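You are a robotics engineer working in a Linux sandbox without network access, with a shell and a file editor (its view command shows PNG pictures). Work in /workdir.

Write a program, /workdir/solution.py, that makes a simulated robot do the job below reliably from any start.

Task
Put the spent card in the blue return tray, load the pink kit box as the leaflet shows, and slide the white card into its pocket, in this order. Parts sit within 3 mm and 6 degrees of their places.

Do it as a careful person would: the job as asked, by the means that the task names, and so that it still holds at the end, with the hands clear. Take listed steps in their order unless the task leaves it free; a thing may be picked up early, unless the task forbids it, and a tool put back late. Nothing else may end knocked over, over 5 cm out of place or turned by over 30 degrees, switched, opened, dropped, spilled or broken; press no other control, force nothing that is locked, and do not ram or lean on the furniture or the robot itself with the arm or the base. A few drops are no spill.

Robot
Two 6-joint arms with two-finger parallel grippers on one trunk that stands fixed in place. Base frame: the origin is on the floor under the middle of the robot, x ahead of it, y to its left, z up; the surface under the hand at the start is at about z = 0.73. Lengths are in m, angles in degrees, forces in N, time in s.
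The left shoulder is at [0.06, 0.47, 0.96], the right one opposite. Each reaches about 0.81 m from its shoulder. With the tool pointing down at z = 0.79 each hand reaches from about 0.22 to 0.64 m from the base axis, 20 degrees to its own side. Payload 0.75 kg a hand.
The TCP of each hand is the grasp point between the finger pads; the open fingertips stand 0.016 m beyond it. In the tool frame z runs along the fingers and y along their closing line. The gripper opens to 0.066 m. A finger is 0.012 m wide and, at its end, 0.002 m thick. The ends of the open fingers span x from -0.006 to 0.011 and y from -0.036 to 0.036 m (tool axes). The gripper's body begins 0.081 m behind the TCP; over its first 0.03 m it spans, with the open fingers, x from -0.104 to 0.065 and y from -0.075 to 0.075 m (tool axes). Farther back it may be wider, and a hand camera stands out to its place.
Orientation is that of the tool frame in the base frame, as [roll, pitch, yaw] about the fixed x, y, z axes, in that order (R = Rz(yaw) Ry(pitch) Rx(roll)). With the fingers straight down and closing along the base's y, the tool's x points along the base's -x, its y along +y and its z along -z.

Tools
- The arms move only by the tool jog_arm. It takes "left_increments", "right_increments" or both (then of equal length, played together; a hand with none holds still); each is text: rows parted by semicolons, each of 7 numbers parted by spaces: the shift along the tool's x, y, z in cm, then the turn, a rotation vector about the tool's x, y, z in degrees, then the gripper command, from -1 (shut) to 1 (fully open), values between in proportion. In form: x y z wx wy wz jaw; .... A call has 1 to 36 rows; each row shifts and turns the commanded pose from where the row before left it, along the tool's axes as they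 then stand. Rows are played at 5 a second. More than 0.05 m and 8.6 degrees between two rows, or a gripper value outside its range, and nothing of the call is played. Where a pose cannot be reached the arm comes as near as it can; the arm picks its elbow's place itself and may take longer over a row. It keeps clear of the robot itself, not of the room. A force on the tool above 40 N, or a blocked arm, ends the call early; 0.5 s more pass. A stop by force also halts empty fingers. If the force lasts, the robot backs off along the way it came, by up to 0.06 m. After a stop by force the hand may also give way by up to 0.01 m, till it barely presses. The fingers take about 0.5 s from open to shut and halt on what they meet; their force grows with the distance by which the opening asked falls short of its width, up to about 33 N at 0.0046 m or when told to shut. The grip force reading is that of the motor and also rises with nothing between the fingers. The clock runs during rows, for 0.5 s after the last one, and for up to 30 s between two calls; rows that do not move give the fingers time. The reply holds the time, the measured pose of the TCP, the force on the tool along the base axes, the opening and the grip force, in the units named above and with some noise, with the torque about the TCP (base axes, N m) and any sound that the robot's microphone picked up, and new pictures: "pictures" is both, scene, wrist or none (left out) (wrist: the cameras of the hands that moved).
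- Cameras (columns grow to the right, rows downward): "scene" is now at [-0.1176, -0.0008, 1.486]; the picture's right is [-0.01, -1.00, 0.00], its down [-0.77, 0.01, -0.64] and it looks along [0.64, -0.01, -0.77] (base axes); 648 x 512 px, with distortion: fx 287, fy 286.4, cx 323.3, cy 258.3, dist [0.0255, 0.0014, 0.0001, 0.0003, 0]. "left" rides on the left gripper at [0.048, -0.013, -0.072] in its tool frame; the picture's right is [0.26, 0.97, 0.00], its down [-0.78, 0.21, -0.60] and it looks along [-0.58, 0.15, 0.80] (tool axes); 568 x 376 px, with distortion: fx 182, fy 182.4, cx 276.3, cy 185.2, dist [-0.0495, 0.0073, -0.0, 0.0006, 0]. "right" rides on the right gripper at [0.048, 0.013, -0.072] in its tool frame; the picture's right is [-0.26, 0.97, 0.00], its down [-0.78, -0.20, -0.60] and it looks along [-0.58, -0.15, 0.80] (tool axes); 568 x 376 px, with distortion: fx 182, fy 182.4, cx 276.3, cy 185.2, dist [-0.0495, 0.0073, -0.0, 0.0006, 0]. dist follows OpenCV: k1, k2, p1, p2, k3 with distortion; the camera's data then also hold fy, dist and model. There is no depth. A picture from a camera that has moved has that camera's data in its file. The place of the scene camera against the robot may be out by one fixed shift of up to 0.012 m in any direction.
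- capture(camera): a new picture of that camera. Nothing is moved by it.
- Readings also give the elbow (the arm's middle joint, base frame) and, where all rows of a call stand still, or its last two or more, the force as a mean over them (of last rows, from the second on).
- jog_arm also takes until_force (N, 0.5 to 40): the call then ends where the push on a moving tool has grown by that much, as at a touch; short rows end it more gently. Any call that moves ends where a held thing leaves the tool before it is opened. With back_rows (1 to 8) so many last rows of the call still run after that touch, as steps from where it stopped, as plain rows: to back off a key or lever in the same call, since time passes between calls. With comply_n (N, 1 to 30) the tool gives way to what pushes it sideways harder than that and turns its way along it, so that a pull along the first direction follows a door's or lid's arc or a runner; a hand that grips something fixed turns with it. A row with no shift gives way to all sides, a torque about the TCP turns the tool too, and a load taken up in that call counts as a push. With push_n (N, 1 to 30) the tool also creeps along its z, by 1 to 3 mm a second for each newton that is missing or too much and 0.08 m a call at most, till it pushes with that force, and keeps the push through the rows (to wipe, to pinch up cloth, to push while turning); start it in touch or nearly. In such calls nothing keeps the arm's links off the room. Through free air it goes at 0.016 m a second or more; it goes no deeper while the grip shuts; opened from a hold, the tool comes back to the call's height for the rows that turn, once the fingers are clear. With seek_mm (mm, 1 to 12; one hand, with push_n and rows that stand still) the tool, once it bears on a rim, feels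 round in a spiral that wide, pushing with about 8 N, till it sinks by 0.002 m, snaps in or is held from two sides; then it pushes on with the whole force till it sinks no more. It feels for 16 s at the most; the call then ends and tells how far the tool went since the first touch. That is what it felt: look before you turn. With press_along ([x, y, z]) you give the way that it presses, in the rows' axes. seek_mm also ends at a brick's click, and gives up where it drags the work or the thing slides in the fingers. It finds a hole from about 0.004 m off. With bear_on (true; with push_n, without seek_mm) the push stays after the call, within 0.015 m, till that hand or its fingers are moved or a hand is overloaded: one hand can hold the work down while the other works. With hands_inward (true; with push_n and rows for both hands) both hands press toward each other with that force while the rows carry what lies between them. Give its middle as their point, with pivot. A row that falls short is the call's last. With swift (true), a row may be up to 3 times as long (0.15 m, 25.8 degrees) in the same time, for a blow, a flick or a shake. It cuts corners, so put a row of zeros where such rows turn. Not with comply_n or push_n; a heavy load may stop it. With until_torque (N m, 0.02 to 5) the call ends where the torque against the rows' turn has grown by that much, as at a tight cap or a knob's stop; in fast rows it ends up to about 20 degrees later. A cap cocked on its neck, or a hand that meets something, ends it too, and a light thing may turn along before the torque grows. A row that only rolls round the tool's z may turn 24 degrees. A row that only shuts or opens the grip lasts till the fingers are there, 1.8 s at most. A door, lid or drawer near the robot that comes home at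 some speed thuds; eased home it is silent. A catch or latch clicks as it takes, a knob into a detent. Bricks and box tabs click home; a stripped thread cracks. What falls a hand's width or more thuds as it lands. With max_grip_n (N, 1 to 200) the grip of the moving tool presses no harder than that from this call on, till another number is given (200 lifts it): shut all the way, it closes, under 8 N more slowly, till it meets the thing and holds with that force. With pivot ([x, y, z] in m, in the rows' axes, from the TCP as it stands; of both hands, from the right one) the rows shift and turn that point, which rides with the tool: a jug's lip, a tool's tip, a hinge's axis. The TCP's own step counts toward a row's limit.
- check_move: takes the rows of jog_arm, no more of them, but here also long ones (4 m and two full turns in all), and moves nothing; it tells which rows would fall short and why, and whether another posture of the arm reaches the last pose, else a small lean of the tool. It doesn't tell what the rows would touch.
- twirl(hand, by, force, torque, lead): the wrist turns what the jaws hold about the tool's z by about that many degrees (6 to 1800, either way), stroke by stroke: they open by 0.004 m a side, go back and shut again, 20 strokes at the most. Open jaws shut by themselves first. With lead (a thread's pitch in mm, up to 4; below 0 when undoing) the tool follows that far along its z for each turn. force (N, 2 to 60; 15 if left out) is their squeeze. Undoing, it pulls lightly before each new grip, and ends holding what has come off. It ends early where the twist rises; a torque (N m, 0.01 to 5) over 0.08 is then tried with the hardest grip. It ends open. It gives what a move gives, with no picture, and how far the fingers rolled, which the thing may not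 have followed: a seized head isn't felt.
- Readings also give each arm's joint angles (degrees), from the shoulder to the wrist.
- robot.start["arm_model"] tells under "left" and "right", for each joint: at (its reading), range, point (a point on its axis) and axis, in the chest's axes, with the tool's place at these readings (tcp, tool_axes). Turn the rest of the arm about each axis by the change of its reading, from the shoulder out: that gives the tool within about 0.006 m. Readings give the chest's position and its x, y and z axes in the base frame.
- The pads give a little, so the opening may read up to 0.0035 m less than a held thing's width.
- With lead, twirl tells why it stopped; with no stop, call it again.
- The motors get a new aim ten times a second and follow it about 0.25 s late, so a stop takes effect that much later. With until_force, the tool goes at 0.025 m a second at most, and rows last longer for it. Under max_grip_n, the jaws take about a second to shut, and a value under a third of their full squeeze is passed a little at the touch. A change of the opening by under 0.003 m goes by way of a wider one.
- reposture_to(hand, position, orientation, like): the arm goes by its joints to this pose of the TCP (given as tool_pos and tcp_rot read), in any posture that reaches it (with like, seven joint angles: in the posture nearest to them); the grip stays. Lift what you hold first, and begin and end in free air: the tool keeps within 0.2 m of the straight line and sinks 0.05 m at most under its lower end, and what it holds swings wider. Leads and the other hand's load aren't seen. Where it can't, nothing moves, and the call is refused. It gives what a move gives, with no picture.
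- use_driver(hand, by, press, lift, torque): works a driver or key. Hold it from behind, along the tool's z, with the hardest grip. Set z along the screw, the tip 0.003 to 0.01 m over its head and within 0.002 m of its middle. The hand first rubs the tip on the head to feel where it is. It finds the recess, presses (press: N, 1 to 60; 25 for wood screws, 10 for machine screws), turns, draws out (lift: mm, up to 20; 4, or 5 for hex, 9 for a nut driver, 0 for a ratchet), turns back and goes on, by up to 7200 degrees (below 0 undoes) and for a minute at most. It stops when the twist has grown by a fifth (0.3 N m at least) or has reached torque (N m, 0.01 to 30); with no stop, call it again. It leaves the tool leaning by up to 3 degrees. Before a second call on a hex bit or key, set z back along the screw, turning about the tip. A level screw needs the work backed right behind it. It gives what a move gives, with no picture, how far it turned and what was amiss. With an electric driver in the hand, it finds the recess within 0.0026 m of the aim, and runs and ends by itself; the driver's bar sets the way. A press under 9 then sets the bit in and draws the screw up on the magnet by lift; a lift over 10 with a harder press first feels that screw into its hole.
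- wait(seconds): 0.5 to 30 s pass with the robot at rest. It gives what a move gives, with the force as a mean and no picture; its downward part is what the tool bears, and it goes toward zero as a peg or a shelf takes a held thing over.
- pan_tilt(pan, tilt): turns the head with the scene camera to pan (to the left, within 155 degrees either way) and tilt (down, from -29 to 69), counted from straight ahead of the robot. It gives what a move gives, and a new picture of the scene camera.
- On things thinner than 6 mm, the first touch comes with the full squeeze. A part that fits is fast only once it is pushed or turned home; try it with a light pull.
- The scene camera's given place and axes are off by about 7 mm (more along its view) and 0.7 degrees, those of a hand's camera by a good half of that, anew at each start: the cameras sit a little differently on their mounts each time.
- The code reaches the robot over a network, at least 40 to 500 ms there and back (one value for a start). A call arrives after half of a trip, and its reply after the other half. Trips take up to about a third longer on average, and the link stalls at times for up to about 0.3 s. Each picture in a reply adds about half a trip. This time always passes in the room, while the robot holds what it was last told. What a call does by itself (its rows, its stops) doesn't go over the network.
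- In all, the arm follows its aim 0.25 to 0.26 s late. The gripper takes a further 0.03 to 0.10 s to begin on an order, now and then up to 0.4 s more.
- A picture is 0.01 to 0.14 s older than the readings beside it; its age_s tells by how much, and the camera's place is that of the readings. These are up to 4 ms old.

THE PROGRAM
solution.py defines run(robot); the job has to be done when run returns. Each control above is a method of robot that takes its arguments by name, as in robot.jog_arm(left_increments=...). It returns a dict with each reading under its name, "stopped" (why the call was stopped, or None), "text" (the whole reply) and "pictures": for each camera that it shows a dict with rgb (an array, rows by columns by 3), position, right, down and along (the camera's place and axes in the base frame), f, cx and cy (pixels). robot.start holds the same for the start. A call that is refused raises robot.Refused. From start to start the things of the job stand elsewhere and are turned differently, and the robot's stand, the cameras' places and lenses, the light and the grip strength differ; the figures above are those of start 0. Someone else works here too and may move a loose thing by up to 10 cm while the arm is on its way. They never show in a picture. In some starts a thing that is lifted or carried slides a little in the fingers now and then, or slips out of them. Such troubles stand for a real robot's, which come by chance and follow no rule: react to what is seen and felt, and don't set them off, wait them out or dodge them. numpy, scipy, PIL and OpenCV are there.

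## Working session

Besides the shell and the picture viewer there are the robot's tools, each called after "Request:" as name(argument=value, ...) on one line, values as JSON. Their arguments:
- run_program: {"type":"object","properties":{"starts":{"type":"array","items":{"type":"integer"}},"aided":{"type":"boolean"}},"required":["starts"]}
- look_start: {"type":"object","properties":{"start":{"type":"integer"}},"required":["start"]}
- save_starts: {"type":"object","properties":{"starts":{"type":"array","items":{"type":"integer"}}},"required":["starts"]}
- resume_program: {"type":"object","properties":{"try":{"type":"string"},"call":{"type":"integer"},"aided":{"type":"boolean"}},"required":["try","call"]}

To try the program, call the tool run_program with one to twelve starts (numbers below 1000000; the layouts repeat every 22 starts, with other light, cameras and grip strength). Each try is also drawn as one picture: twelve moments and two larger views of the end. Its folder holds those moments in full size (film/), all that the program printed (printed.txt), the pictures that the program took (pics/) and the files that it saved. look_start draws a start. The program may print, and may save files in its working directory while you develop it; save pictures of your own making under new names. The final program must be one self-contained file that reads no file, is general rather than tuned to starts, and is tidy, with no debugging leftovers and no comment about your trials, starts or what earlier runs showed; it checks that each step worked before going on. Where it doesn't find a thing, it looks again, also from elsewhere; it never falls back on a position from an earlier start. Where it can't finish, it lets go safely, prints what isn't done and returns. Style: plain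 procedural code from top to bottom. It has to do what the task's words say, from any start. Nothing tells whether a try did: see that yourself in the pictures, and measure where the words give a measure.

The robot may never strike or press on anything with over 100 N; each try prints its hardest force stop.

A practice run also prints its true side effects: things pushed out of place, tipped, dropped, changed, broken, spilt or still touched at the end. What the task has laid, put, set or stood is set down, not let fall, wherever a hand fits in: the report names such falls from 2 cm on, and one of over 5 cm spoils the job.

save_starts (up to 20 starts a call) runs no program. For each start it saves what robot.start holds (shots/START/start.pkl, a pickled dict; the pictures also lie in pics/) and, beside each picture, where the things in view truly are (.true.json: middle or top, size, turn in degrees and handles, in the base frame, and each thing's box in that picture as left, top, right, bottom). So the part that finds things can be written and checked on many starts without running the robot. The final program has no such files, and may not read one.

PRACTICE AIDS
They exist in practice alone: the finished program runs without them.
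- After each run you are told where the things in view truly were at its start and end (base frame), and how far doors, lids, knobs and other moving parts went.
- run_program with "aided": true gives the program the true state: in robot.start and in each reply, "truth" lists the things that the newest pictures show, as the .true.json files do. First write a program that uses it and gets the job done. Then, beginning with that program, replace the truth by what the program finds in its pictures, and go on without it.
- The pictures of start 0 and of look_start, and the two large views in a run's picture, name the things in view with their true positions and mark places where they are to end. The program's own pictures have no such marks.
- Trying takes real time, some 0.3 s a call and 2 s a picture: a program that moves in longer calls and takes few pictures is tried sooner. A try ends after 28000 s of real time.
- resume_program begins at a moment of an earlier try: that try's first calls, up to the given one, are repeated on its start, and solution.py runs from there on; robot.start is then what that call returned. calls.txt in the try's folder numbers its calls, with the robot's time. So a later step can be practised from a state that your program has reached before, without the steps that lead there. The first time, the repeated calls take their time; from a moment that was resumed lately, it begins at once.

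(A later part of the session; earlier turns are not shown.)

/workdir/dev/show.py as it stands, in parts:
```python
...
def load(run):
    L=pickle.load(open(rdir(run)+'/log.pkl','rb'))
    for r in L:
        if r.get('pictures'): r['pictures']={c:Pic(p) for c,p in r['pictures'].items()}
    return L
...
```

View /workdir/runs/032_start170/film.png

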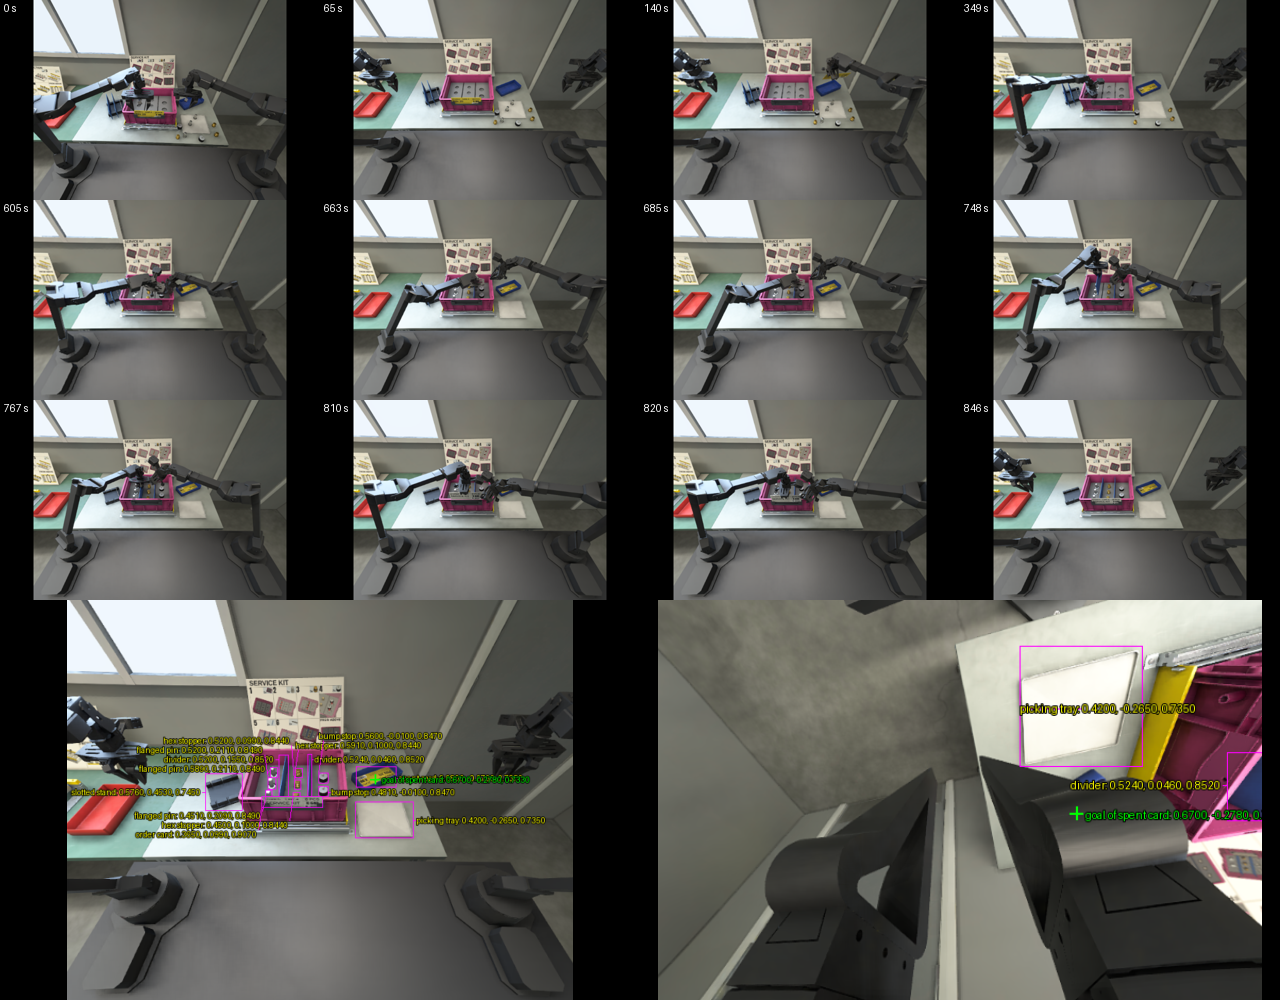

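```bash
cd /workdir && cat src/60_steps.py
```

```text
# ---------------------------------------------------------------- taking and putting

NUDGES = [(0, 0), (0, 0), (0, 0.0013), (0, -0.0013), (0.0013, 0), (-0.0013, 0)]
CARD_LEAN, CARD_FOOT = 30, 0.038
OPEN_FOAM, OPEN_TABLE = np.array([-0.02, 0]), np.array([-0.12, -0.36])


def feet_of(thing):
    """The points by which a thing's place is judged: the middle of a part's foot, the lower corners of a plate."""
    return np.zeros((1, 3)) if thing["kind"] in NESTS else np.array([[0.5, 0, 0], [-0.5, 0, 0]]) * size_of(thing)


def between_pads(thing):
    """Whether the fingers could hold the thing as it is thought to sit."""
    x, y, z = apply(inverse(thing["pose"]), PAD) - size_of(thing) * (0, 0, 0.5)
    beside = np.hypot(x, y) if thing["kind"] in NESTS else abs(x) - size_of(thing)[0] / 2
    return max(beside, abs(z) - size_of(thing)[2] / 2) < 0.01


def check_hold(hand, helpers=()):
    """Measure how the thing sits in the fingers. A hand's own camera sees a plate edge on, so the head's helps.

    A part that does not show clearly, but keeps the fingers apart, is taken to sit as before.
    """
    thing = arms[hand]["held"]
    cameras = [hand, *helpers] + ["scene"] * (thing["kind"] not in NESTS)
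    views, before = [look(camera) for camera in cameras], thing["pose"]
    for guess, slide in ((before, 1), (before, 3), (thing["as_taken"], 2)):
        spread = spread_of((3.5 * slide, 0.7, 3.5 * slide), (1, 3 * slide, 1.5), inverse(guess) @ shift(*PAD))
        thing["pose"] = guess
        if locate(thing, views, spread) and between_pads(thing):
            return views
    thing["pose"] = before
    #DBG dbg('  UNSEEN', thing["kind"])
    if thing["kind"] not in NESTS or arms[hand]["width"] < 0.003:
        raise Trouble(f"the {thing['kind']} does not show in the {hand} hand")
    return views


def open_and_withdraw(hand, grasp):
    grip(hand, grasp["opening"])
    glide(hand, within_reach(hand, drawn_back(tool_of(hand), grasp["back"])))


def close_in(thing, grasp, tool):
    """Bring the open fingers round a thing, aiming anew after each look. Gives False if it is far from where it was."""
    hand, planned, views = grasp["hand"], pose_of(thing), []
    grip(hand, grasp["opening"], rest=0)
    travel(hand, drawn_back(tool, grasp["back"]))
    for back, mm in [(grasp["back"] - 0.012, 6), (0, 2)] + [(0, 2)] * (thing["at"] == "hand"):
        if thing["at"] == "hand":
            check_hold(thing["hand"], [hand])
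        else:
            views.append(look(hand))
            if not locate_at_rest(thing, views, mm):
                lose(thing)
                raise Trouble(f"the {thing['kind']} is not where it was")
        moved = untwist(inverse(planned) @ pose_of(thing))
        if back and (np.linalg.norm(moved[:3]) > 0.012 or np.linalg.norm(moved[3:]) > 7 * DEG):
            return False
        goal = drawn_back(pose_of(thing) @ inverse(planned) @ tool, back)
        glide(hand, goal)
    if settle(hand, goal, PAD[None], 0.0015) > 0.006:
        open_and_withdraw(hand, grasp)
        raise Trouble(f"the {hand} hand does not get round the {thing['kind']}")
    return True


def take(thing, grasp, tool):
    """Grip a thing where it rests, or out of the other hand."""
    hand, giver = grasp["hand"], thing["hand"] if thing["at"] == "hand" else None
    if not giver:
        go_home(OTHER[hand])
    if not close_in(thing, grasp, tool):
        return
    grip(hand, 0)
    least = -1 if "card" in thing["kind"] else max(grasp["width"] - 0.0045, 0.4 * grasp["width"])
    gripped = least < arms[hand]["width"] < grasp["width"] + (0.008 if thing["kind"] == "stopper" else 0.003)
    if gripped and giver:
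        check_hold(giver, [hand])
        x, _, z = apply(inverse(pose_of(thing)) @ tool_of(hand), PAD) - size_of(thing) * (0, 0, 0.5)
        gripped = (np.abs([x, z]) < size_of(thing)[[0, 2]] / 2 - 0.003).all()
    if not gripped:
        open_and_withdraw(hand, grasp)
        raise Trouble(f"the {hand} hand missed the {thing['kind']}")
    held, given = inverse(tool_of(hand)) @ pose_of(thing), dict(thing)
    pinched = apply(max(SPINS[::SYMMETRY[thing["kind"]]] @ inverse(grasp["pose"]), key=lambda way: np.trace(held @ way)), PAD)
    if thing["kind"] not in NESTS:
        held = held @ turn("x", np.arctan(held[1, 2] / held[1, 1]) / DEG)
    held = shift(0, -apply(held, pinched)[1], 0) @ held
    thing.update(grasp, at="hand", pose=held, as_taken=held)
    arms[hand]["held"] = thing
    if giver:
        arms[giver]["held"] = None
        open_and_withdraw(giver, given)
        go_home(giver)
    else:
        thing["origin"] = place_of(given)
        rise(hand, thing["origin"]["lift"])
    views = check_hold(hand)
    askew = thing["kind"] in NESTS and np.linalg.norm((apply(inverse(thing["pose"]), PAD) - pinched)[:2]) > 0.0065
    if askew or (in_stand(given) and not locate_stand(views[:1], 4)):
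        put(hand, thing["origin"], thing["origin"]["pose"] @ inverse(thing["pose"]))
        raise Trouble(f"the {thing['kind']} slid to the edge of the fingers" if askew else "the stand came along")


def way_in(kind, place):
    """The stages of the last stretch.

    Each is a shift from where the thing is let go, how closely that is to be held and, where the thing may catch on
    the way, how far above the mark it then stays at least.
    """
    if place["at"] == "rest":
        return [((0, 0, 0.01 if kind in NESTS else 0.03), 0.002, None), ((0, 0, -0.002), None, None)]
    if kind in NESTS:
        stages, last = [(0, FOAM - NEST_FLOOR[kind] + 0.007, 0.0012, None)], ((0, 0, -0.001), None, 0.004)
    elif kind == "divider":
        stages = [(0, 0.122, 0.002, None), (0, 0.11, 0.001, None), (0, 0.085, None, 0.004), (0, 0.04, 0.0012, None),
                  (0, 0.018, None, 0.004)]
        last = (0, 0, 0.001), None, 0.004
    else:
        stages = [(-0.006, 0.058, 0.002, None), (-0.006, 0.05, 0.001, None), (0.0015, 0.042, 0.0012, 0.005),
                  (0.002, 0.028, None, 0.009), (0.002, 0.018, None, 0.009)]
        last = (0.001, 0, 0), None, 0.009
    return [((x, 0, z - place["short"]), *rest) for x, z, *rest in stages if z > place["short"] + 0.004] + [last]


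def aim(thing, pose):
    """The tool's pose that has the held thing in this pose, and the points to steer by."""
    return pose @ inverse(thing["pose"]), apply(thing["pose"], feet_of(thing))


def eased(thing, pose, tool):
    """The pose, leaning a little as the part has come to lean in the fingers, so that the tool can stay as planned."""
    swing = np.cross(pose[:3, 2], (tool @ thing["pose"])[:3, 2]) * (thing["kind"] in NESTS)
    return pose @ twist(np.r_[0, 0, 0, unit(swing) @ pose[:3, :3] * min(np.linalg.norm(swing), 2.5 * DEG)])


def call_helper(hand, kind, point):
    """Have the other hand's camera watch a point. Gives the cameras that now help."""
    reach, lean = (0.17, 15) if kind in NESTS else (0.26, 45)
    return [OTHER[hand]] * len(look_at(OTHER[hand], point, reach, 0, lean))


def lower(hand, tool, end, stages, helpers):
    """Bring the held thing down stage by stage, measuring at each. Where it catches, go back up and aim anew, with help.

    A plate that catches with one corner is next tried a little toward the other.
    """
    thing, k, snags, along = arms[hand]["held"], 0, 0, 0

    def target(offset):
        return aim(thing, shift(*offset) @ eased(thing, end, tool) @ shift(along, 0, 0) @ shift(*NUDGES[snags], 0))

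    def back_out():
        rise(hand, end[2, 3] + stages[0][0][2] + 0.014 - apply(pose_of(thing), feet_of(thing))[:, 2].min())

    check_hold(hand, helpers)
    while k < len(stages):
        offset, tolerance, caught = stages[k]
        goal, feet = target(offset)
        if angle_between(goal, tool) > (16 if caught else 10) or np.linalg.norm(to_wrist(hand, goal)) > REACH + 0.012:
            back_out()
            raise Trouble(f"the {thing['kind']} has turned in the fingers")
        descend(hand, goal, feet)
        #DBG dbg('  stage', k, miss_of(hand, goal, feet).ravel() * 1e3, _LOG[-1].get(hand + '_contact_force'), 'el %.0f' % (arms[hand]['q'][2] / DEG), 'lag', arms[hand]['lag'][:, 1:3].T.ravel() / DEG)
        check_hold(hand, helpers)
        goal, feet = target(offset)
        above = miss_of(hand, goal, feet)[:, 2]
        skew = (above[-1] - above[0]) * (np.ptp(above) > 0.006)
        if caught and (skew or above.max() > caught):
            #DBG dbg('  SNAG', miss_of(hand, goal, feet).ravel() * 1e3)
            snags, k = snags + 1, max(j for j in range(k) if not stages[j][2])
            along = np.clip(along + 0.0012 * np.sign(skew), -0.0024, 0.0024)
            if snags == len(NUDGES):
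                back_out()
                raise Trouble(f"the {thing['kind']} does not go in")
            if not helpers:
                back_out()
                helpers += call_helper(hand, thing["kind"], apply(end, (0, 0, 0.025)))
                check_hold(hand, helpers)
                k = 0
            continue
        if tolerance and angle_between(goal, tool) < 10:
            settle(hand, goal, feet, tolerance)
        k += 1


def measure_seat(thing, seat, views):
    """Measure a thing that has been let go at its seat. Gives how far it is off, as a share of what is allowed."""
    fits = [(match_any_spin(views, thing["kind"], seat, spread_of(mm, degrees), screens(thing)), doubt) for mm, degrees, doubt in (
        ((1, 1, 3), (1.5, 1.5, 0.5), 0), ((1.5, 1.5, 3), (7, 7, 2), 0.02), ((6, 6, 8), (9, 9, 3), 0.1))]
    found = max(fits, key=lambda f: f[0]["clear"] - f[1])[0]
    #DBG dbg('  seat', thing["kind"], len(views), [(fmt(inverse(seat) @ f["pose"]), '%.2f' % f["clear"]) for f, _ in fits])
    if found["clear"] < CLEAR:
        return np.inf
    thing["pose"], miss = found["pose"], inverse(seat) @ found["pose"]
    feet = apply(miss, feet_of(thing)) - feet_of(thing)
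    return max(feet[:, 2].max() / (0.003 if thing["kind"] in NESTS else 0.004), np.abs(feet[:, :2]).max() / 0.006,
               lean_of(miss) / 6, abs(yaw_of(miss)) / 4.5 * (thing["kind"] == "stopper"))


def check_seat(hand, thing, goal, helpers):
    """See that a thing sits in its place; in doubt, look from both sides."""
    kind = thing["kind"]
    seat = goal["pose"] @ turn("z", round(yaw_of(inverse(goal["pose"]) @ thing["pose"]) / SYMMETRY[kind]) * SYMMETRY[kind])
    views = [look(camera) for camera in [hand, *helpers]]
    off = measure_seat(thing, seat, views)
    if off > 0.7:
        for each, lean in ((hand, 30), (OTHER[hand], 15)):
            views += look_at(each, apply(seat, size_of(thing) * (0, 0, 0.5)), 0.15 if kind in NESTS else 0.24, 0, lean)
        off = measure_seat(thing, seat, views)
    if off == np.inf:
        lose(thing)
    if off > 1:
        raise Trouble(f"the {kind} is not seated")
    thing["at"], goal["thing"] = "goal", thing


def hover(hand, place, tool):
    """Carry the held thing over the place, with some room for it to slide in the fingers if the arm reaches that high.

    For a part, the arm is not stretched more than it has to be at the place itself.
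    """
    reach = REACH - 0.001
    if arms[hand]["held"]["kind"] in NESTS:
        reach = np.clip(np.linalg.norm(to_wrist(hand, tool)), 0.585, reach)
    poses = [within_reach(hand, shift(0, 0, place["lift"] + room) @ tool, reach) for room in (0.014, 0.007, 0)]
    travel(hand, next((pose for pose in poses if joints_for(hand, pose) is not None), poses[-1]))


def put(hand, place, tool, goal=None):
    """Set the held thing down at a place on its way to the goal, let go, and see how it sits."""
    thing, helpers = arms[hand]["held"], []
    kind, end = thing["kind"], tool @ thing["pose"]
    hover(hand, place, tool)
    if kind not in NESTS and place["at"] == "goal":
        helpers = call_helper(hand, kind, (*end[:2, 3], 0.19))
    lower(hand, tool, end, way_in(kind, place), helpers)
    arms[hand]["held"] = None
    thing.update(at="rest", pose=end)
    open_and_withdraw(hand, thing)
    if place["at"] == "goal":
        check_seat(hand, thing, goal, helpers)


def set_aside(hand):
    """Put down what a hand still holds: where it came from, on a free spot, or else gently on what is below it."""
    thing = arms[hand]["held"]
    for place in [thing["origin"]] + spots_for(thing["kind"], False):
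        tool = best_tool(thing, place, obstacles(None, [thing]), True)[1]
        if place["at"] == "rest" and tool is not None and thing["kind"] != "spent card" and attempt(put, hand, place, tool):
            return
    if arms[hand]["held"] is thing:
        blocks, drop = obstacles(hand), 0
        while clearance(hand, joints_for(hand, shift(0, 0, -drop) @ tool_of(hand)), OPEN / 2, blocks, load_of(hand)) > 0.004:
            drop += 0.004
        attempt(glide, hand, shift(0, 0, -drop) @ tool_of(hand), 0.004)
        thing.update(pose=pose_of(thing), at="rest")
        arms[hand]["held"] = None
        open_and_withdraw(hand, thing)


def best_shove(thing):
    """How shut fingertips best get behind a part and draw it toward the open: the hand and three tool poses, or None."""
    middle, blocks, best = middle_of(thing), obstacles(None, [thing]), (NO_GOOD / 2, None)
    top = max(apply(thing["pose"], (0, 0, z))[2] + radius * np.sin(lean_of(thing["pose"]) * DEG) for radius, _, z in PIECES[thing["kind"]])
    x, y = (OPEN_FOAM if at_box(thing) else OPEN_TABLE) - middle[:2]
    for hand, aside, tilt, roll in itertools.product(HANDS, range(-75, 76, 25), range(-30, 61, 15), (-90, -45, 0, 45, 90)):
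        tips = pointing(heading_to(hand, middle) + aside, tilt) @ turn("z", roll) @ shift(-PAD[0], 0, -FINGER[0, 2])
        for swerve, depth, behind in itertools.product((0, -40, 40, -75, 75), (0.012, 0.007, 0.004, 0.002), (0.002, 0.006, 0.011, 0.017, 0.024, 0.033)):
            way = turn("z", np.arctan2(y, x) / DEG + swerve)[:3, 0]
            start = shift(*(middle - behind * way)[:2], top - depth) @ tips
            merit = 1000 * depth - (swerve / 25) ** 2 - 30 * behind
            if merit < best[0] or within_part(thing["kind"], apply(inverse(thing["pose"]) @ start, FINGER)).any():
                continue
            poses = np.array([drawn_back(start, 0.045), start, shift(*(behind + 0.025) * way) @ start])
            q, reached = postures(hand, poses)
            merit += comfort(q).min()
            if reached.all() and merit > best[0] and all(clearance(hand, posture, 0, blocks, None, 2, 0.005) > 0.004 for posture in q):
                best = merit, (hand, *poses)
    return best[1]


def shove(thing, hand, above, start, end):
    """Draw a part out of a corner where no hand gets round it. It is then looked for anew."""
    go_home(OTHER[hand])
    grip(hand, 0, rest=0)
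    travel(hand, above)
    look(hand)
    glide(hand, blend(above, start, 0.7))
    descend(hand, shift(0, 0, -0.002) @ start, FINGER[1:2])
    lose(thing)
    glide(hand, shift(0, 0, -0.002) @ end, 0.004)
    glide(hand, drawn_back(end, 0.045))
    grip(hand, OPEN)


def tray_place():
    """Where the spent card is set on its edge: along the tray's far side, leaning toward the robot."""
    tray = the("tray")["pose"]
    outward = turn("z", heading_to("right", tray[:3, 3]))[:3, 0]
    tray = tray @ turn("z", 0 if tray[:3, 1] @ outward > 0 else 180)
    return dict(pose=tray @ shift(0, CARD_FOOT, 0.003) @ turn("x", CARD_LEAN), lift=0.07, tray=tray)


def lay_card(hand, place, tool, goal):
    """Set the card's lower edge on the tray's floor and let the card sink down on one finger."""
    card, tray = arms[hand]["held"], the("tray")
    hover(hand, place, tool)
    if not locate(tray, [look(hand)], resting_spread(tray, 6)):
        lose(tray)
        raise Trouble("the tray is not where it was")
    place.update(tray_place())
    ends = [place["pose"] @ turn("x", place["lean"]) @ turn("z", spin) for spin in (0, 180)]
    end = max(ends, key=lambda pose: pose[:3, 0] @ pose_of(card)[:3, 0])
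    for height in (0.05, 0.008):
        check_hold(hand)
        tool, feet = aim(card, end)
        glide(hand, shift(0, 0, height) @ tool, 0.005)
        settle(hand, shift(0, 0, height) @ tool, feet, 0.0015 + height / 20)
    descend(hand, tool, feet)
    card.update(pose=place["tray"] @ shift(0, CARD_FOOT, 0.004) @ turn("x", 90), at="goal")
    arms[hand]["held"] = None
    grip(hand, 0.03)
    tool = inverse(place["tray"]) @ tool
    tips = apply(tool, [(PAD[0], y, 0.015) for y in (0.015, -0.015)])
    about_tip = turn("x", -place["lean"]) @ shift(*tips[tips[:, 2].argmin()] * (0, -1, -1)) @ tool
    for y, z in ((-0.021, 0.029), (-0.034, 0.039)):
        glide(hand, place["tray"] @ shift(0, y, z) @ about_tip, 0.003)
        #DBG look(hand)
    rise(hand, 0.06)
    views = look_at(hand, place["tray"][:3, 3], 0.2)
    inside = apply(place["tray"], skin((-0.095, -0.025, 0.005), (0.095, 0.025, 0.005)))
    #DBG dbg('  yellow', share_of(views, "yellow", inside))
    if share_of(views, "yellow", inside) < 0.35:
        lose(card)
        raise Trouble("the spent card does not lie in the tray")
    goal["thing"] = card
```

```bash
cd /workdir && cat src/70_run.py; cat dev/harness.py; cat build.sh p.sh sb.sh; tail -5 runs/032_start170/printed.txt
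```

```text
# ---------------------------------------------------------------- the job

def goals_in_order():
    """What goes where, in the leaflet's order; far nests before near ones."""
    goals = [dict(kind="spent card")]
    goals += [dict(kind=kind, pose=shift(x, y, NEST_FLOOR[kind]), lift=FOAM - NEST_FLOOR[kind] + 0.012)
              for kind in NESTS for x, y in NESTS[kind]]
    goals += [dict(kind="divider", pose=shift(0, y, SLOT_FLOOR), lift=0.124) for y in SLOTS[::-1]]
    goals.append(dict(kind="white card", pose=shift(*POCKET) @ turn("y", -3) @ turn("z", 90), lift=0.06))
    return [dict(goal, at="goal", thing=None) for goal in goals]


def find_missing(goal):
    """Look for what has been lost from sight."""
    for kind in NESTS:
        while count_of(kind) < COUNTS[kind]:
            search_part(kind)
            #DBG tell(kind)
    if goal["kind"] == "spent card":
        survey_blue("tray", "right", find_tray)
        goal.update(tray_place())
    if count_of(goal["kind"]) < COUNTS[goal["kind"]]:
        search_plate(goal["kind"])


def choice_for(kind):
    """The things of a kind to go on with: the one in a hand, else one that is in the way in the box, else any."""
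    waiting = [thing for thing in things if thing["kind"] == kind and thing["at"] != "goal"]
    return [t for t in waiting if t["at"] == "hand"] or [t for t in waiting if at_box(t)] or waiting


def advance(goal):
    """Do the next step toward a goal: take a thing, pass it on, or put it down."""
    find_missing(goal)
    kind, choice = goal["kind"], choice_for(goal["kind"])
    fallen = any(lean_of(pose_of(thing)) > 12 for thing in choice)
    leg = (not fallen and plan(choice, goal, False)) or plan(choice, goal, True)
    way = not leg and kind in NESTS and choice[0]["at"] == "rest" and best_shove(choice[0])
    if way:
        #DBG dbg('SHOVE', kind, fmt(choice[0]["pose"]), way[0], fmt(way[2]), fmt(way[3]))
        shove(choice[0], *way)
        raise Trouble(f"the {kind} lay where no hand gets round it")
    leg = leg or plan(choice, goal, True, slack=True)
    if not leg:
        raise Trouble(f"no hand can bring the {kind} to its place")
    thing, grasp, tool, place = leg
    #DBG dbg('PLAN', kind, fmt(pose_of(thing)), '%.1f' % world['merit'], grasp['hand'], 'carry' if grasp is thing else 'take', apply(inverse(grasp['pose']), PAD) * 1e3, fmt(tool), '->', place['at'], fmt(place['pose']))
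    if grasp is not thing:
        take(thing, grasp, tool)
    elif place["at"] == "hand":
        thing["border"] = place["border"]
        hover(thing["hand"], place, tool)
        check_hold(thing["hand"])
    elif kind == "spent card":
        lay_card(thing["hand"], place, tool, goal)
    else:
        put(thing["hand"], place, tool, goal)
    #DBG if goal["thing"]: tell(kind)


def take_stock():
    """After a setback, see whether the hands still hold what they held."""
    world["unseen"] = 0
    for hand in HANDS:
        if arms[hand]["held"] is not None:
            attempt(grip, hand, 0, 2)
        if arms[hand]["held"] is not None and not attempt(check_hold, hand) and arms[hand]["width"] < 0.0008:
            lose(arms[hand]["held"])


def start_afresh(kind):
    """A part that gives the same trouble twice may not be as it was thought to be; so put it down and find it anew."""
    thing = choice_for(kind)[0]
    if thing["at"] == "hand":
        set_aside(thing["hand"])
    lose(thing)


def achieve(goal):
    """Work toward a goal till it is reached or too much has gone wrong."""
    kind = goal["kind"]
    world.update(setbacks=0, troubles=[])
    for _ in range(40):
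        if not attempt(advance, goal):
            #DBG dbg('SETBACK', next(r['t'] for r in reversed(_LOG) if r.get('t'))); tell(goal["kind"])
            world["setbacks"] += 1
            again = world["troubles"][-2:-1] == world["troubles"][-1:]
            take_stock()
            if again and kind in NESTS and count_of(kind) == COUNTS[kind]:
                world["troubles"].clear()
                attempt(start_afresh, kind)
        if goal["thing"] is not None:
            return
        if world["setbacks"] == 9:
            break
    raise DeadEnd(f"the {kind} does not get to its place")


def survey():
    survey_blue("stand", "left", find_stand)
    survey_blue("tray", "right", find_tray)
    survey_parts()
    #DBG [dbg(t['kind'], fmt(t['pose'])) for t in things]


def run(robot):
    goals = goals_in_order()
    begin(robot)
    add("spent card", IN_POCKET)
    try:
        for step in (get_ready, survey):
            if not attempt(step) and not attempt(step):
                raise DeadEnd("the things of the job cannot be made out")
        for goal in goals:
            achieve(goal)
    except DeadEnd as end:
        print(f"Giving up: {end}.")
    world["unseen"] = 0
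    for hand in HANDS:
        if arms[hand]["held"] is not None:
            attempt(set_aside, hand)
        attempt(go_home, hand)
    undone = [goal["kind"] for goal in goals if goal["thing"] is None]
    print(f"Not in place: {', '.join(undone)}." if undone else "The job is done.")

import pickle as _pk, time as _time, traceback as _tb, sys as _sys
_LOG=[]
class _Rec:
    def __init__(s,robot):
        s._r=robot; s.start=robot.start; s.Refused=robot.Refused; _LOG.append(dict(robot.start,call='start',args={},tag='start'))
    def __getattr__(s,name):
        def f(**k):
            fr=_sys._getframe(1); st=[]
            while fr and len(st)<9 and fr.f_code.co_name not in('run','_main'): st.append(fr.f_code.co_name); fr=fr.f_back
            snap=_pk.dumps(({a:b for a,b in world.items() if a not in('robot','views')},arms,things)) if name!='capture' and any(n in st for n in('travel','grip')) else None
            t0=_time.time(); r=getattr(s._r,name)(**k); r['wall']=_time.time()-t0
            _LOG.append(dict(r,call=name,args=k,state=snap,tag='<'.join(st),cal={h:(a['cal'].copy(),a['mount'].copy()) for h,a in arms.items()},base=world.get('base'),head=world.get('head'),
                things=[{a:(b.copy() if isinstance(b,np.ndarray) else b) for a,b in t.items()} for t in things]))
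            return r
        return f
def dbg(*a): print(f'[{len(_LOG)-1}]',*a)
def fmt(P): return '(%.1f %.1f %.1f | yaw %.1f lean %.1f)'%(*(P[:3,3]*1e3),yaw_of(P),lean_of(P))
def truth(): 
    return next((r['truth'] for r in reversed(_LOG) if r.get('truth')),[])
np.set_printoptions(suppress=True,linewidth=200,precision=2)
_main=run
def run(robot):
    t=_time.process_time(); w=_time.time()
    try: _main(_Rec(robot))
    except Exception: print(_tb.format_exc())
    finally:
        _dump(); print('cpu',_time.process_time()-t,'wall',_time.time()-w,'calls',len(_LOG),'pics',sum(len(r.get('pictures',())) for r in _LOG)); print(' \n'*3000)
def restore(rundir,k):
    """dev only: take up the state that an earlier try had just before its call k+1"""
    L=_pk.load(open('/workdir/runs/'+rundir+'/log.pkl','rb')); st=L[k+1]['state']
    w,a,t=_pk.loads(st); world.update(w); arms.update(a); things[:]=t; _LOG[0]['truth0']=L[0].get('truth0',L[0].get('truth'))
def tell(kind):
    n={'pin':'flanged pin','stopper':'hex stopper','white card':'order card'}.get(kind,kind)
    T0=_LOG[0].get('truth0') or _LOG[0].get('truth')
    if not T0: return
    c=[t for t in T0 if t['name']=='spent card'][0]; B=np.array(c['centre'])*[1,1,0]+[.152,0,.73]
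    dbg('  truth',[(np.round((np.r_[t['centre'][:2],t['foot_top_z'][0]]-B)*1e3).astype(int).tolist(),t['yaw'],t['tilt']) for t in truth() if t['name']==n and 'centre' in t])

def _dump():
    out=[]
    for r in _LOG:
        r=dict(r)
        if r.get('pictures'): r['pictures']={c:dict(p,rgb=cv2.imencode('.jpg',p['rgb'],[cv2.IMWRITE_JPEG_QUALITY,97,cv2.IMWRITE_JPEG_SAMPLING_FACTOR,cv2.IMWRITE_JPEG_SAMPLING_FACTOR_444])[1]) for c,p in r['pictures'].items()}
        out.append(r)
    _pk.dump(out,open('log.pkl','wb'))
#!/bin/bash
# build.sh            -> final program;  build.sh dev [experiment] -> with logging harness
cd /workdir
if [ "$1" = dev ]; then cat src/*.py $2 dev/harness.py | sed 's/#DBG //' > solution.py; else cat src/*.py | grep -v '#DBG ' > solution.py; fi
python3 -m py_compile solution.py && wc -l solution.py; date
#!/bin/bash
# p.sh run start from to : printed lines whose call number is in the range
f=$(printf /workdir/runs/%03d_start%s/printed.txt $1 $2)
awk -v a=$3 -v b=$4 '{ if (match($0,/^\[[0-9]+\]/)) n=substr($0,2,RLENGTH-2)+0; if (n>=a && n<=b && $0 !~ /^ *$/) print }' $f | grep -v -E "${X:-settle}" | sed -E 's/ +/ /g; s/\[ /[/g' | cut -c1-${W:-200}
#!/bin/bash
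# sb.sh run [start] : setbacks of each start of a run
for d in $(printf /workdir/runs/%03d_start$2* $1); do for f in $d/printed.txt; do echo "== $(basename $(dirname $f))"
awk '{ if (match($0,/^\[[0-9]+\]/)) n=substr($0,2,RLENGTH-2)+0; if ($0 ~ /SNAG/) s++; if ($0 ~ /^Setback|^Giving|^Not in|^The job|Error|^cpu/) { m=$0; sub(/^Setback: /,"",m); sub(/; the commanded.*/,"",m); sub(/\(the readings.*/,"",m); printf "%s%s %s | ", n, (s?" (" s " snags)":""), substr(m,1,110); s=0 } } END {print ""}' $f; done; done
The job is done.
```

```bash
cd /workdir && ls runs/*/log.pkl | tr '\n' ' '; cat > dev/fin.py <<'E'
import pickle,sys,glob,numpy as np
np.set_printoptions(suppress=True,precision=1,linewidth=200)
for f in sys.argv[1:]:
    try: L=pickle.load(open(f,'rb'))
    except Exception as e: print(f,e); continue
    T0=L[0].get('truth')
    if not T0: print(f,'no truth'); continue
    last={}
    box=None
    for i,r in enumerate(L):
        for t in r.get('truth') or []:
            if t['name']=='kit box': box=(i,t)
    b0=[t for t in T0 if t['name']=='kit box']
    print(f,len(L),'box0',b0 and (b0[0]['centre'],b0[0]['yaw']),'last',box and (box[0],box[1]['centre'],box[1]['yaw']))
    if f==sys.argv[1]: print(box[1]); print([t for t in L[-1]['truth'] if t['name']=='divider'])
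E
python3 dev/fin.py runs/031*/log.pkl
```

```text
runs/004_start6/log.pkl runs/005_start4/log.pkl runs/005_start6/log.pkl runs/006_start6/log.pkl runs/007_start4/log.pkl runs/008_start4/log.pkl runs/009_start4/log.pkl runs/010_start4/log.pkl runs/012_start1/log.pkl runs/012_start16/log.pkl runs/012_start18/log.pkl runs/012_start19/log.pkl runs/012_start5/log.pkl runs/012_start9/log.pkl runs/013_start0/log.pkl runs/013_start13/log.pkl runs/013_start3/log.pkl runs/013_start4/log.pkl runs/013_start6/log.pkl runs/013_start8/log.pkl runs/014_start1/log.pkl runs/014_start4/log.pkl runs/014_start5/log.pkl runs/014_start6/log.pkl runs/015_start28/log.pkl runs/015_start38/log.pkl runs/015_start40/log.pkl runs/016_start28/log.pkl runs/017_start28/log.pkl runs/018_start44/log.pkl runs/018_start47/log.pkl runs/018_start49/log.pkl runs/018_start57/log.pkl runs/018_start60/log.pkl runs/018_start62/log.pkl runs/018_start63/log.pkl runs/019_start45/log.pkl runs/020_start44/log.pkl runs/020_start63/log.pkl runs/021_start66/log.pkl runs/021_start68/log.pkl runs/021_start71/log.pkl runs/021_start74/log.pkl runs/021_start76/log.pkl runs/021_start79/log.pkl runs/021_start82/log.pkl runs/021_start84/log.pkl runs/021_start85/log.pkl runs/022_start84/log.pkl runs/023_start101/log.pkl runs/023_start106/log.pkl runs/023_start107/log.pkl runs/023_start90/log.pkl runs/023_start91/log.pkl runs/023_start98/log.pkl runs/025_start111/log.pkl runs/025_start116/log.pkl runs/025_start118/log.pkl runs/025_start119/log.pkl runs/025_start124/log.pkl runs/026_start125/log.pkl runs/026_start126/log.pkl runs/026_start127/log.pkl runs/026_start128/log.pkl runs/026_start129/log.pkl runs/026_start131/log.pkl runs/026_start132/log.pkl runs/026_start134/log.pkl runs/027_start16/log.pkl runs/027_start18/log.pkl runs/027_start19/log.pkl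 runs/027_start2/log.pkl runs/027_start21/log.pkl runs/027_start3/log.pkl runs/028_start135/log.pkl runs/028_start136/log.pkl runs/028_start137/log.pkl runs/028_start138/log.pkl runs/028_start139/log.pkl runs/028_start140/log.pkl runs/028_start141/log.pkl runs/028_start142/log.pkl runs/028_start143/log.pkl runs/028_start144/log.pkl runs/028_start145/log.pkl runs/028_start146/log.pkl runs/030_start149/log.pkl runs/031_start152/log.pkl runs/031_start155/log.pkl runs/031_start157/log.pkl runs/031_start158/log.pkl runs/031_start159/log.pkl runs/031_start160/log.pkl runs/031_start161/log.pkl runs/031_start162/log.pkl runs/031_start163/log.pkl runs/031_start164/log.pkl runs/031_start165/log.pkl runs/031_start152/log.pkl 556 box0 ([0.514, 0.05, 0.844], -90.0) last (554, [0.516, 0.05, 0.844], -90.0)
{'name': 'kit box', 'centre': [0.516, 0.05, 0.844], 'size': [0.396, 0.308, 0.148], 'yaw': -90.0, 'tilt': 0, 'foot_top_z': [0.77, 0.917]}
[{'name': 'divider', 'centre': [0.52, 0.105, 0.852], 'size': [0.003, 0.262, 0.096], 'yaw': -91.0, 'tilt': 0, 'foot_top_z': [0.804, 0.9]}, {'name': 'divider', 'centre': [0.521, -0.005, 0.852], 'size': [0.003, 0.262, 0.096], 'yaw': -91.0, 'tilt': 0, 'foot_top_z': [0.804, 0.9]}]
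runs/031_start155/log.pkl 510 box0 ([0.514, 0.05, 0.844], -90.0) last (508, [0.515, 0.05, 0.844], -90.0)
runs/031_start157/log.pkl 732 box0 ([0.514, 0.05, 0.844], -90.0) last (730, [0.519, 0.052, 0.844], -90.0)
runs/031_start158/log.pkl 733 box0 ([0.564, 0.0, 0.844], -90.0) last (731, [0.567, 0.001, 0.844], -90.0)
runs/031_start159/log.pkl 615 box0 ([0.564, 0.05, 0.844], -90.0) last (613, [0.566, 0.051, 0.844], -90.0)
runs/031_start160/log.pkl 601 box0 ([0.514, -0.05, 0.844], -90.0) last (599, [0.516, -0.049, 0.844], -90.0)
runs/031_start161/log.pkl 563 box0 ([0.514, 0.05, 0.844], -90.0) last (561, [0.515, 0.05, 0.844], -90.0)
runs/031_start162/log.pkl 588 box0 [] last (586, [0.515, -0.05, 0.844], -90.0)
runs/031_start163/log.pkl 475 box0 ([0.514, 0.05, 0.844], -90.0) last (473, [0.517, 0.049, 0.844], -91.0)
runs/031_start164/log.pkl 522 box0 ([0.514, 0.0, 0.844], -90.0) last (520, [0.516, 0.0, 0.844], -90.0)
runs/031_start165/log.pkl 519 box0 ([0.514, 0.05, 0.844], -90.0) last (517, [0.516, 0.051, 0.844], -90.0)
```

```bash
cd /workdir && cat > dev/fin.py <<'E'
import pickle,sys,glob,numpy as np
np.set_printoptions(suppress=True,precision=1,linewidth=220)
NOM={'flanged pin':[(x,.11) for x in(-.07,0,.07)],'hex stopper':[(x,0) for x in(-.07,0,.07)],'bump stop':[(x,-.11) for x in(-.04,.04)],'divider':[(0,.055),(0,-.055)],'order card':[(-.152,0)]}
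acc={k:[] for k in NOM}
for f in sys.argv[1:]:
    try: L=pickle.load(open(f,'rb'))
    except Exception as e: print(f,e); continue
    if not L[0].get('truth'): continue
    box=[t for r in L for t in r.get('truth') or [] if t['name']=='kit box'][-1]
    B=np.array(box['centre'][:2])+[.0055,0]
    got={}
    for r in L[-40:]:
        for t in r.get('truth') or []:
            if t['name'] in NOM and 'centre' in t:
                d=np.array(t['centre'][:2])-B-np.array(NOM[t['name']]); j=np.linalg.norm(d,axis=1).argmin()
                if np.linalg.norm(d[j])<.012: got[t['name'],j]=(d[j]*1e3,t['tilt'])
    P=np.array([NOM[n][j] for n,j in got if n in('flanged pin','hex stopper','bump stop')]); D=np.array([got[n,j][0] for n,j in got if n in('flanged pin','hex stopper','bump stop')])
    if len(P)<5: continue
    A=np.concatenate([np.c_[np.ones(len(P)),np.zeros(len(P)),-P[:,1]],np.c_[np.zeros(len(P)),np.ones(len(P)),P[:,0]]]); s=np.linalg.lstsq(A,D.T.ravel(),rcond=None)[0]
    out=[]
    for (n,j),(d,tilt) in sorted(got.items()):
        x,y=NOM[n][j]; e=d-[s[0]-s[2]*y,s[1]+s[2]*x]; acc[n].append(np.r_[e,tilt,j])
        if n in('divider','order card'): out.append(f'{n[:3]}{j} {e} t{tilt}')
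    est=[np.round(t['pose'][:2,3]*1e3,1) for t in L[-1]['things'] if t['kind']=='divider']; est.sort(key=lambda p:-p[1])
    print(f[5:-8],'fit',s[:2],'%.2f'%(s[2]/17.45),*out,'est',[float(p[0]) for p in est])
for n,v in acc.items():
    v=np.array(v); print(n,len(v),'mean',v[:,:3].mean(0),'sd',v[:,:3].std(0),'min',v[:,:3].min(0),'max',v[:,:3].max(0))
E
python3 dev/fin.py runs/02[68]*/log.pkl runs/031*/log.pkl
```

```text
026_start125 fit [-0.1 -0.2] 0.61 div0 [-0.8 -0.8] t0 div1 [ 0.  -0.8] t0 ord0 [-3.4 -1.1] t5 est [0.3, 0.2]
026_start126 fit [-0.   0.1] -0.01 div0 [-0.5  0.9] t2 div1 [-2.5 -0.1] t0 ord0 [-3.5 -0.2] t4 est [-0.9, -1.1]
026_start127 fit [-0.6  0.8] 0.19 div0 [-1.7 -0.8] t0 div1 [ 0.9 -0.8] t0 est [-1.1, 1.1]
026_start128 fit [ 0.5 -0.4] 0.13 div0 [ 2.1 -1.6] t2 div1 [-0.2  0.4] t0 ord0 [-3.   0.7] t4 est [0.4, -0.2]
026_start129 fit [ 0.2 -0.4] -0.38 div0 [1.  0.4] t0 div1 [-1.3  0.4] t0 ord0 [-2.7 -1.6] t5 est [0.6, -1.4]
026_start131 fit [ 0.3 -0.3] 0.03 div0 [-2.7  0.3] t0 div1 [0.2 0.3] t0 ord0 [-2.8 -0.7] t4 est [-1.3, -0.8]
026_start132 fit [-0.2  0.2] 0.17 div0 [-1.1 -0.2] t0 div1 [-0.5 -0.2] t0 ord0 [-3.3 -0.8] t5 est [-0.1, -0.5]
026_start134 fit [0.1 0.8] 0.44 div0 [-0.2 -0.8] t0 div1 [-0.  -0.7] t0 ord0 [-2.6  0.4] t4 est [0.2, 0.2]
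028_start135 fit [-0.   0.3] -0.19 div0 [-0.6 -0.3] t0 div1 [-0.3 -0.3] t0 ord0 [-3.5  0.2] t4 est [-1.1, 0.3]
028_start136 fit [0.6 0.6] 0.31 div0 [-0.8  0.4] t0 div1 [0.6 0.4] t0 ord0 [-3.1  0.2] t4 est [-0.1, 0.6]
028_start137 fit [ 0.6 -0.2] -0.02 div0 [-1.1  0.2] t0 div1 [-2.1 -1.8] t2 ord0 [-3.1 -1.8] t5 est [-0.1, -1.1]
028_start138 fit [0.1 0.4] 0.26 div0 [-0.3 -0.4] t0 div1 [-0.8 -0.4] t0 ord0 [-2.6  1.3] t4 est [-0.1, -0.0]
028_start139 fit [0.6 0.1] -0.07 div0 [ 0.8 -1.1] t2 div1 [-1.  -0.1] t0 ord0 [-3.1 -0.3] t5 est [0.4, -0.7]
028_start140 fit [0.5 0.4] -0.55 div0 [-0.5 -0.4] t0 div1 [-1.5 -0.4] t0 ord0 [-1.   1.2] t0 est [0.4, 0.0]
028_start141 fit [0.3 0.5] 0.86 div0 [ 2.  -0.5] t0 div1 [ 0.3 -0.5] t0 ord0 [-2.8 -0.2] t4 est [0.3, 1.0]
028_start142 fit [ 0.6 -0.5] 0.26 div0 [-1.8  0.5] t0 div1 [-2.3 -1.5] t2 ord0 [-3.1  0.2] t5 est [-2.4, -1.1]
028_start143 fit [-0. -0.] -0.02 div0 [-1.5 -0. ] t0 div1 [-2.5  0. ] t0 ord0 [-3.5  1. ] t4 est [-0.1, -1.5]
028_start144 fit [-0.1  0.8] -0.27 div0 [ 2.3 -0.8] t0 div1 [-1.2 -0.8] t0 ord0 [-3.4 -0.5] t5 est [-0.1, -0.3]
028_start145 fit [-0.   0.4] -0.16 div0 [-1.6 -0.4] t0 div1 [ 0.7 -0.4] t0 ord0 [-2.5 -1.8] t4 est [-0.7, 0.7]
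028_start146 fit [-0.3 -0.2] 0.24 div0 [ 0.  -1.8] t2 div1 [-1.4  0.2] t0 ord0 [-1.2 -0.1] t0 est [0.5, -0.5]
031_start152 fit [ 0.1 -0.5] -0.45 div0 [-2.1  0.5] t0 div1 [-0.2  0.5] t0 ord0 [-2.6  0.3] t4 est [0.2, 0.2]
031_start155 fit [-0.  -0.1] -0.07 div0 [-1.5  0.1] t0 div1 [-0.4  0.1] t0 ord0 [-3.5 -1.1] t5 est [-1.1, -0.2]
031_start157 fit [-0.  -0.1] -0.56 div0 [1.  0.1] t0 div1 [1.  0.1] t0 ord0 [-2.5 -0.4] t4 est [1.8, 1.4]
031_start158 fit [0.4 0. ] 0.05 div0 [-1.8 -0. ] t0 div1 [-1.9 -0. ] t0 ord0 [-2.9  0.1] t3 est [-0.4, -1.4]
031_start159 fit [-0.2 -0.6] 0.28 div0 [-1.   0.6] t0 div1 [ 0.4 -0.4] t0 ord0 [-3.3  1.4] t4 est [0.1, 0.9]
031_start160 fit [0.4 0.4] 0.01 div0 [-0.9 -0.4] t0 div1 [-1.9 -0.4] t0 ord0 [-2.9 -1.3] t4 est [-0.6, -0.3]
031_start161 fit [-0.1  0.2] -0.02 div0 [ 0.6 -0.3] t0 div1 [-0.4  0.7] t0 ord0 [-3.4  0.7] t4 est [-1.0, -0.1]
031_start162 fit [0.1 0.8] -0.11 div0 [-1.7  0.2] t0 div1 [-2.5 -0.7] t0 ord0 [-2.6 -0. ] t4 est [0.7, -1.1]
031_start163 fit [0.2 0.2] -0.62 div0 [ 0.7 -0.3] t0 div1 [-1.1 -0.2] t0 ord0 [-3.7  0.1] t4 est [0.7, -0.2]
031_start164 fit [0.3 0.1] -0.26 div0 [-2.1 -0.1] t0 div1 [-0.6  0.9] t2 ord0 [-3.8 -1.8] t4 est [-0.7, 0.4]
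031_start165 fit [0.3 0.5] 0.09 div0 [-2.7 -0.5] t0 div1 [ 0.1 -1.5] t2 ord0 [-2.8 -1.3] t4 est [-0.7, 0.0]
flanged pin 93 mean [-0.1 -0.1  0. ] sd [0.6 0.4 0. ] min [-1.4 -1.1  0. ] max [1.2 1.  0. ]
hex stopper 93 mean [0.2 0.  0. ] sd [0.5 0.5 0. ] min [-0.9 -1.1  0. ] max [1.1 1.  0. ]
bump stop 62 mean [-0.1  0.1  0. ] sd [0.5 0.6 0. ] min [-1.4 -1.4  0. ] max [1.1 1.4 0. ]
divider 62 mean [-0.7 -0.2  0.3] sd [1.2 0.6 0.7] min [-2.7 -1.8  0. ] max [2.3 0.9 2. ]
order card 30 mean [-2.9 -0.2  4. ] sd [0.6 0.9 1.2] min [-3.8 -1.8  0. ] max [-1.   1.4  5. ]
```

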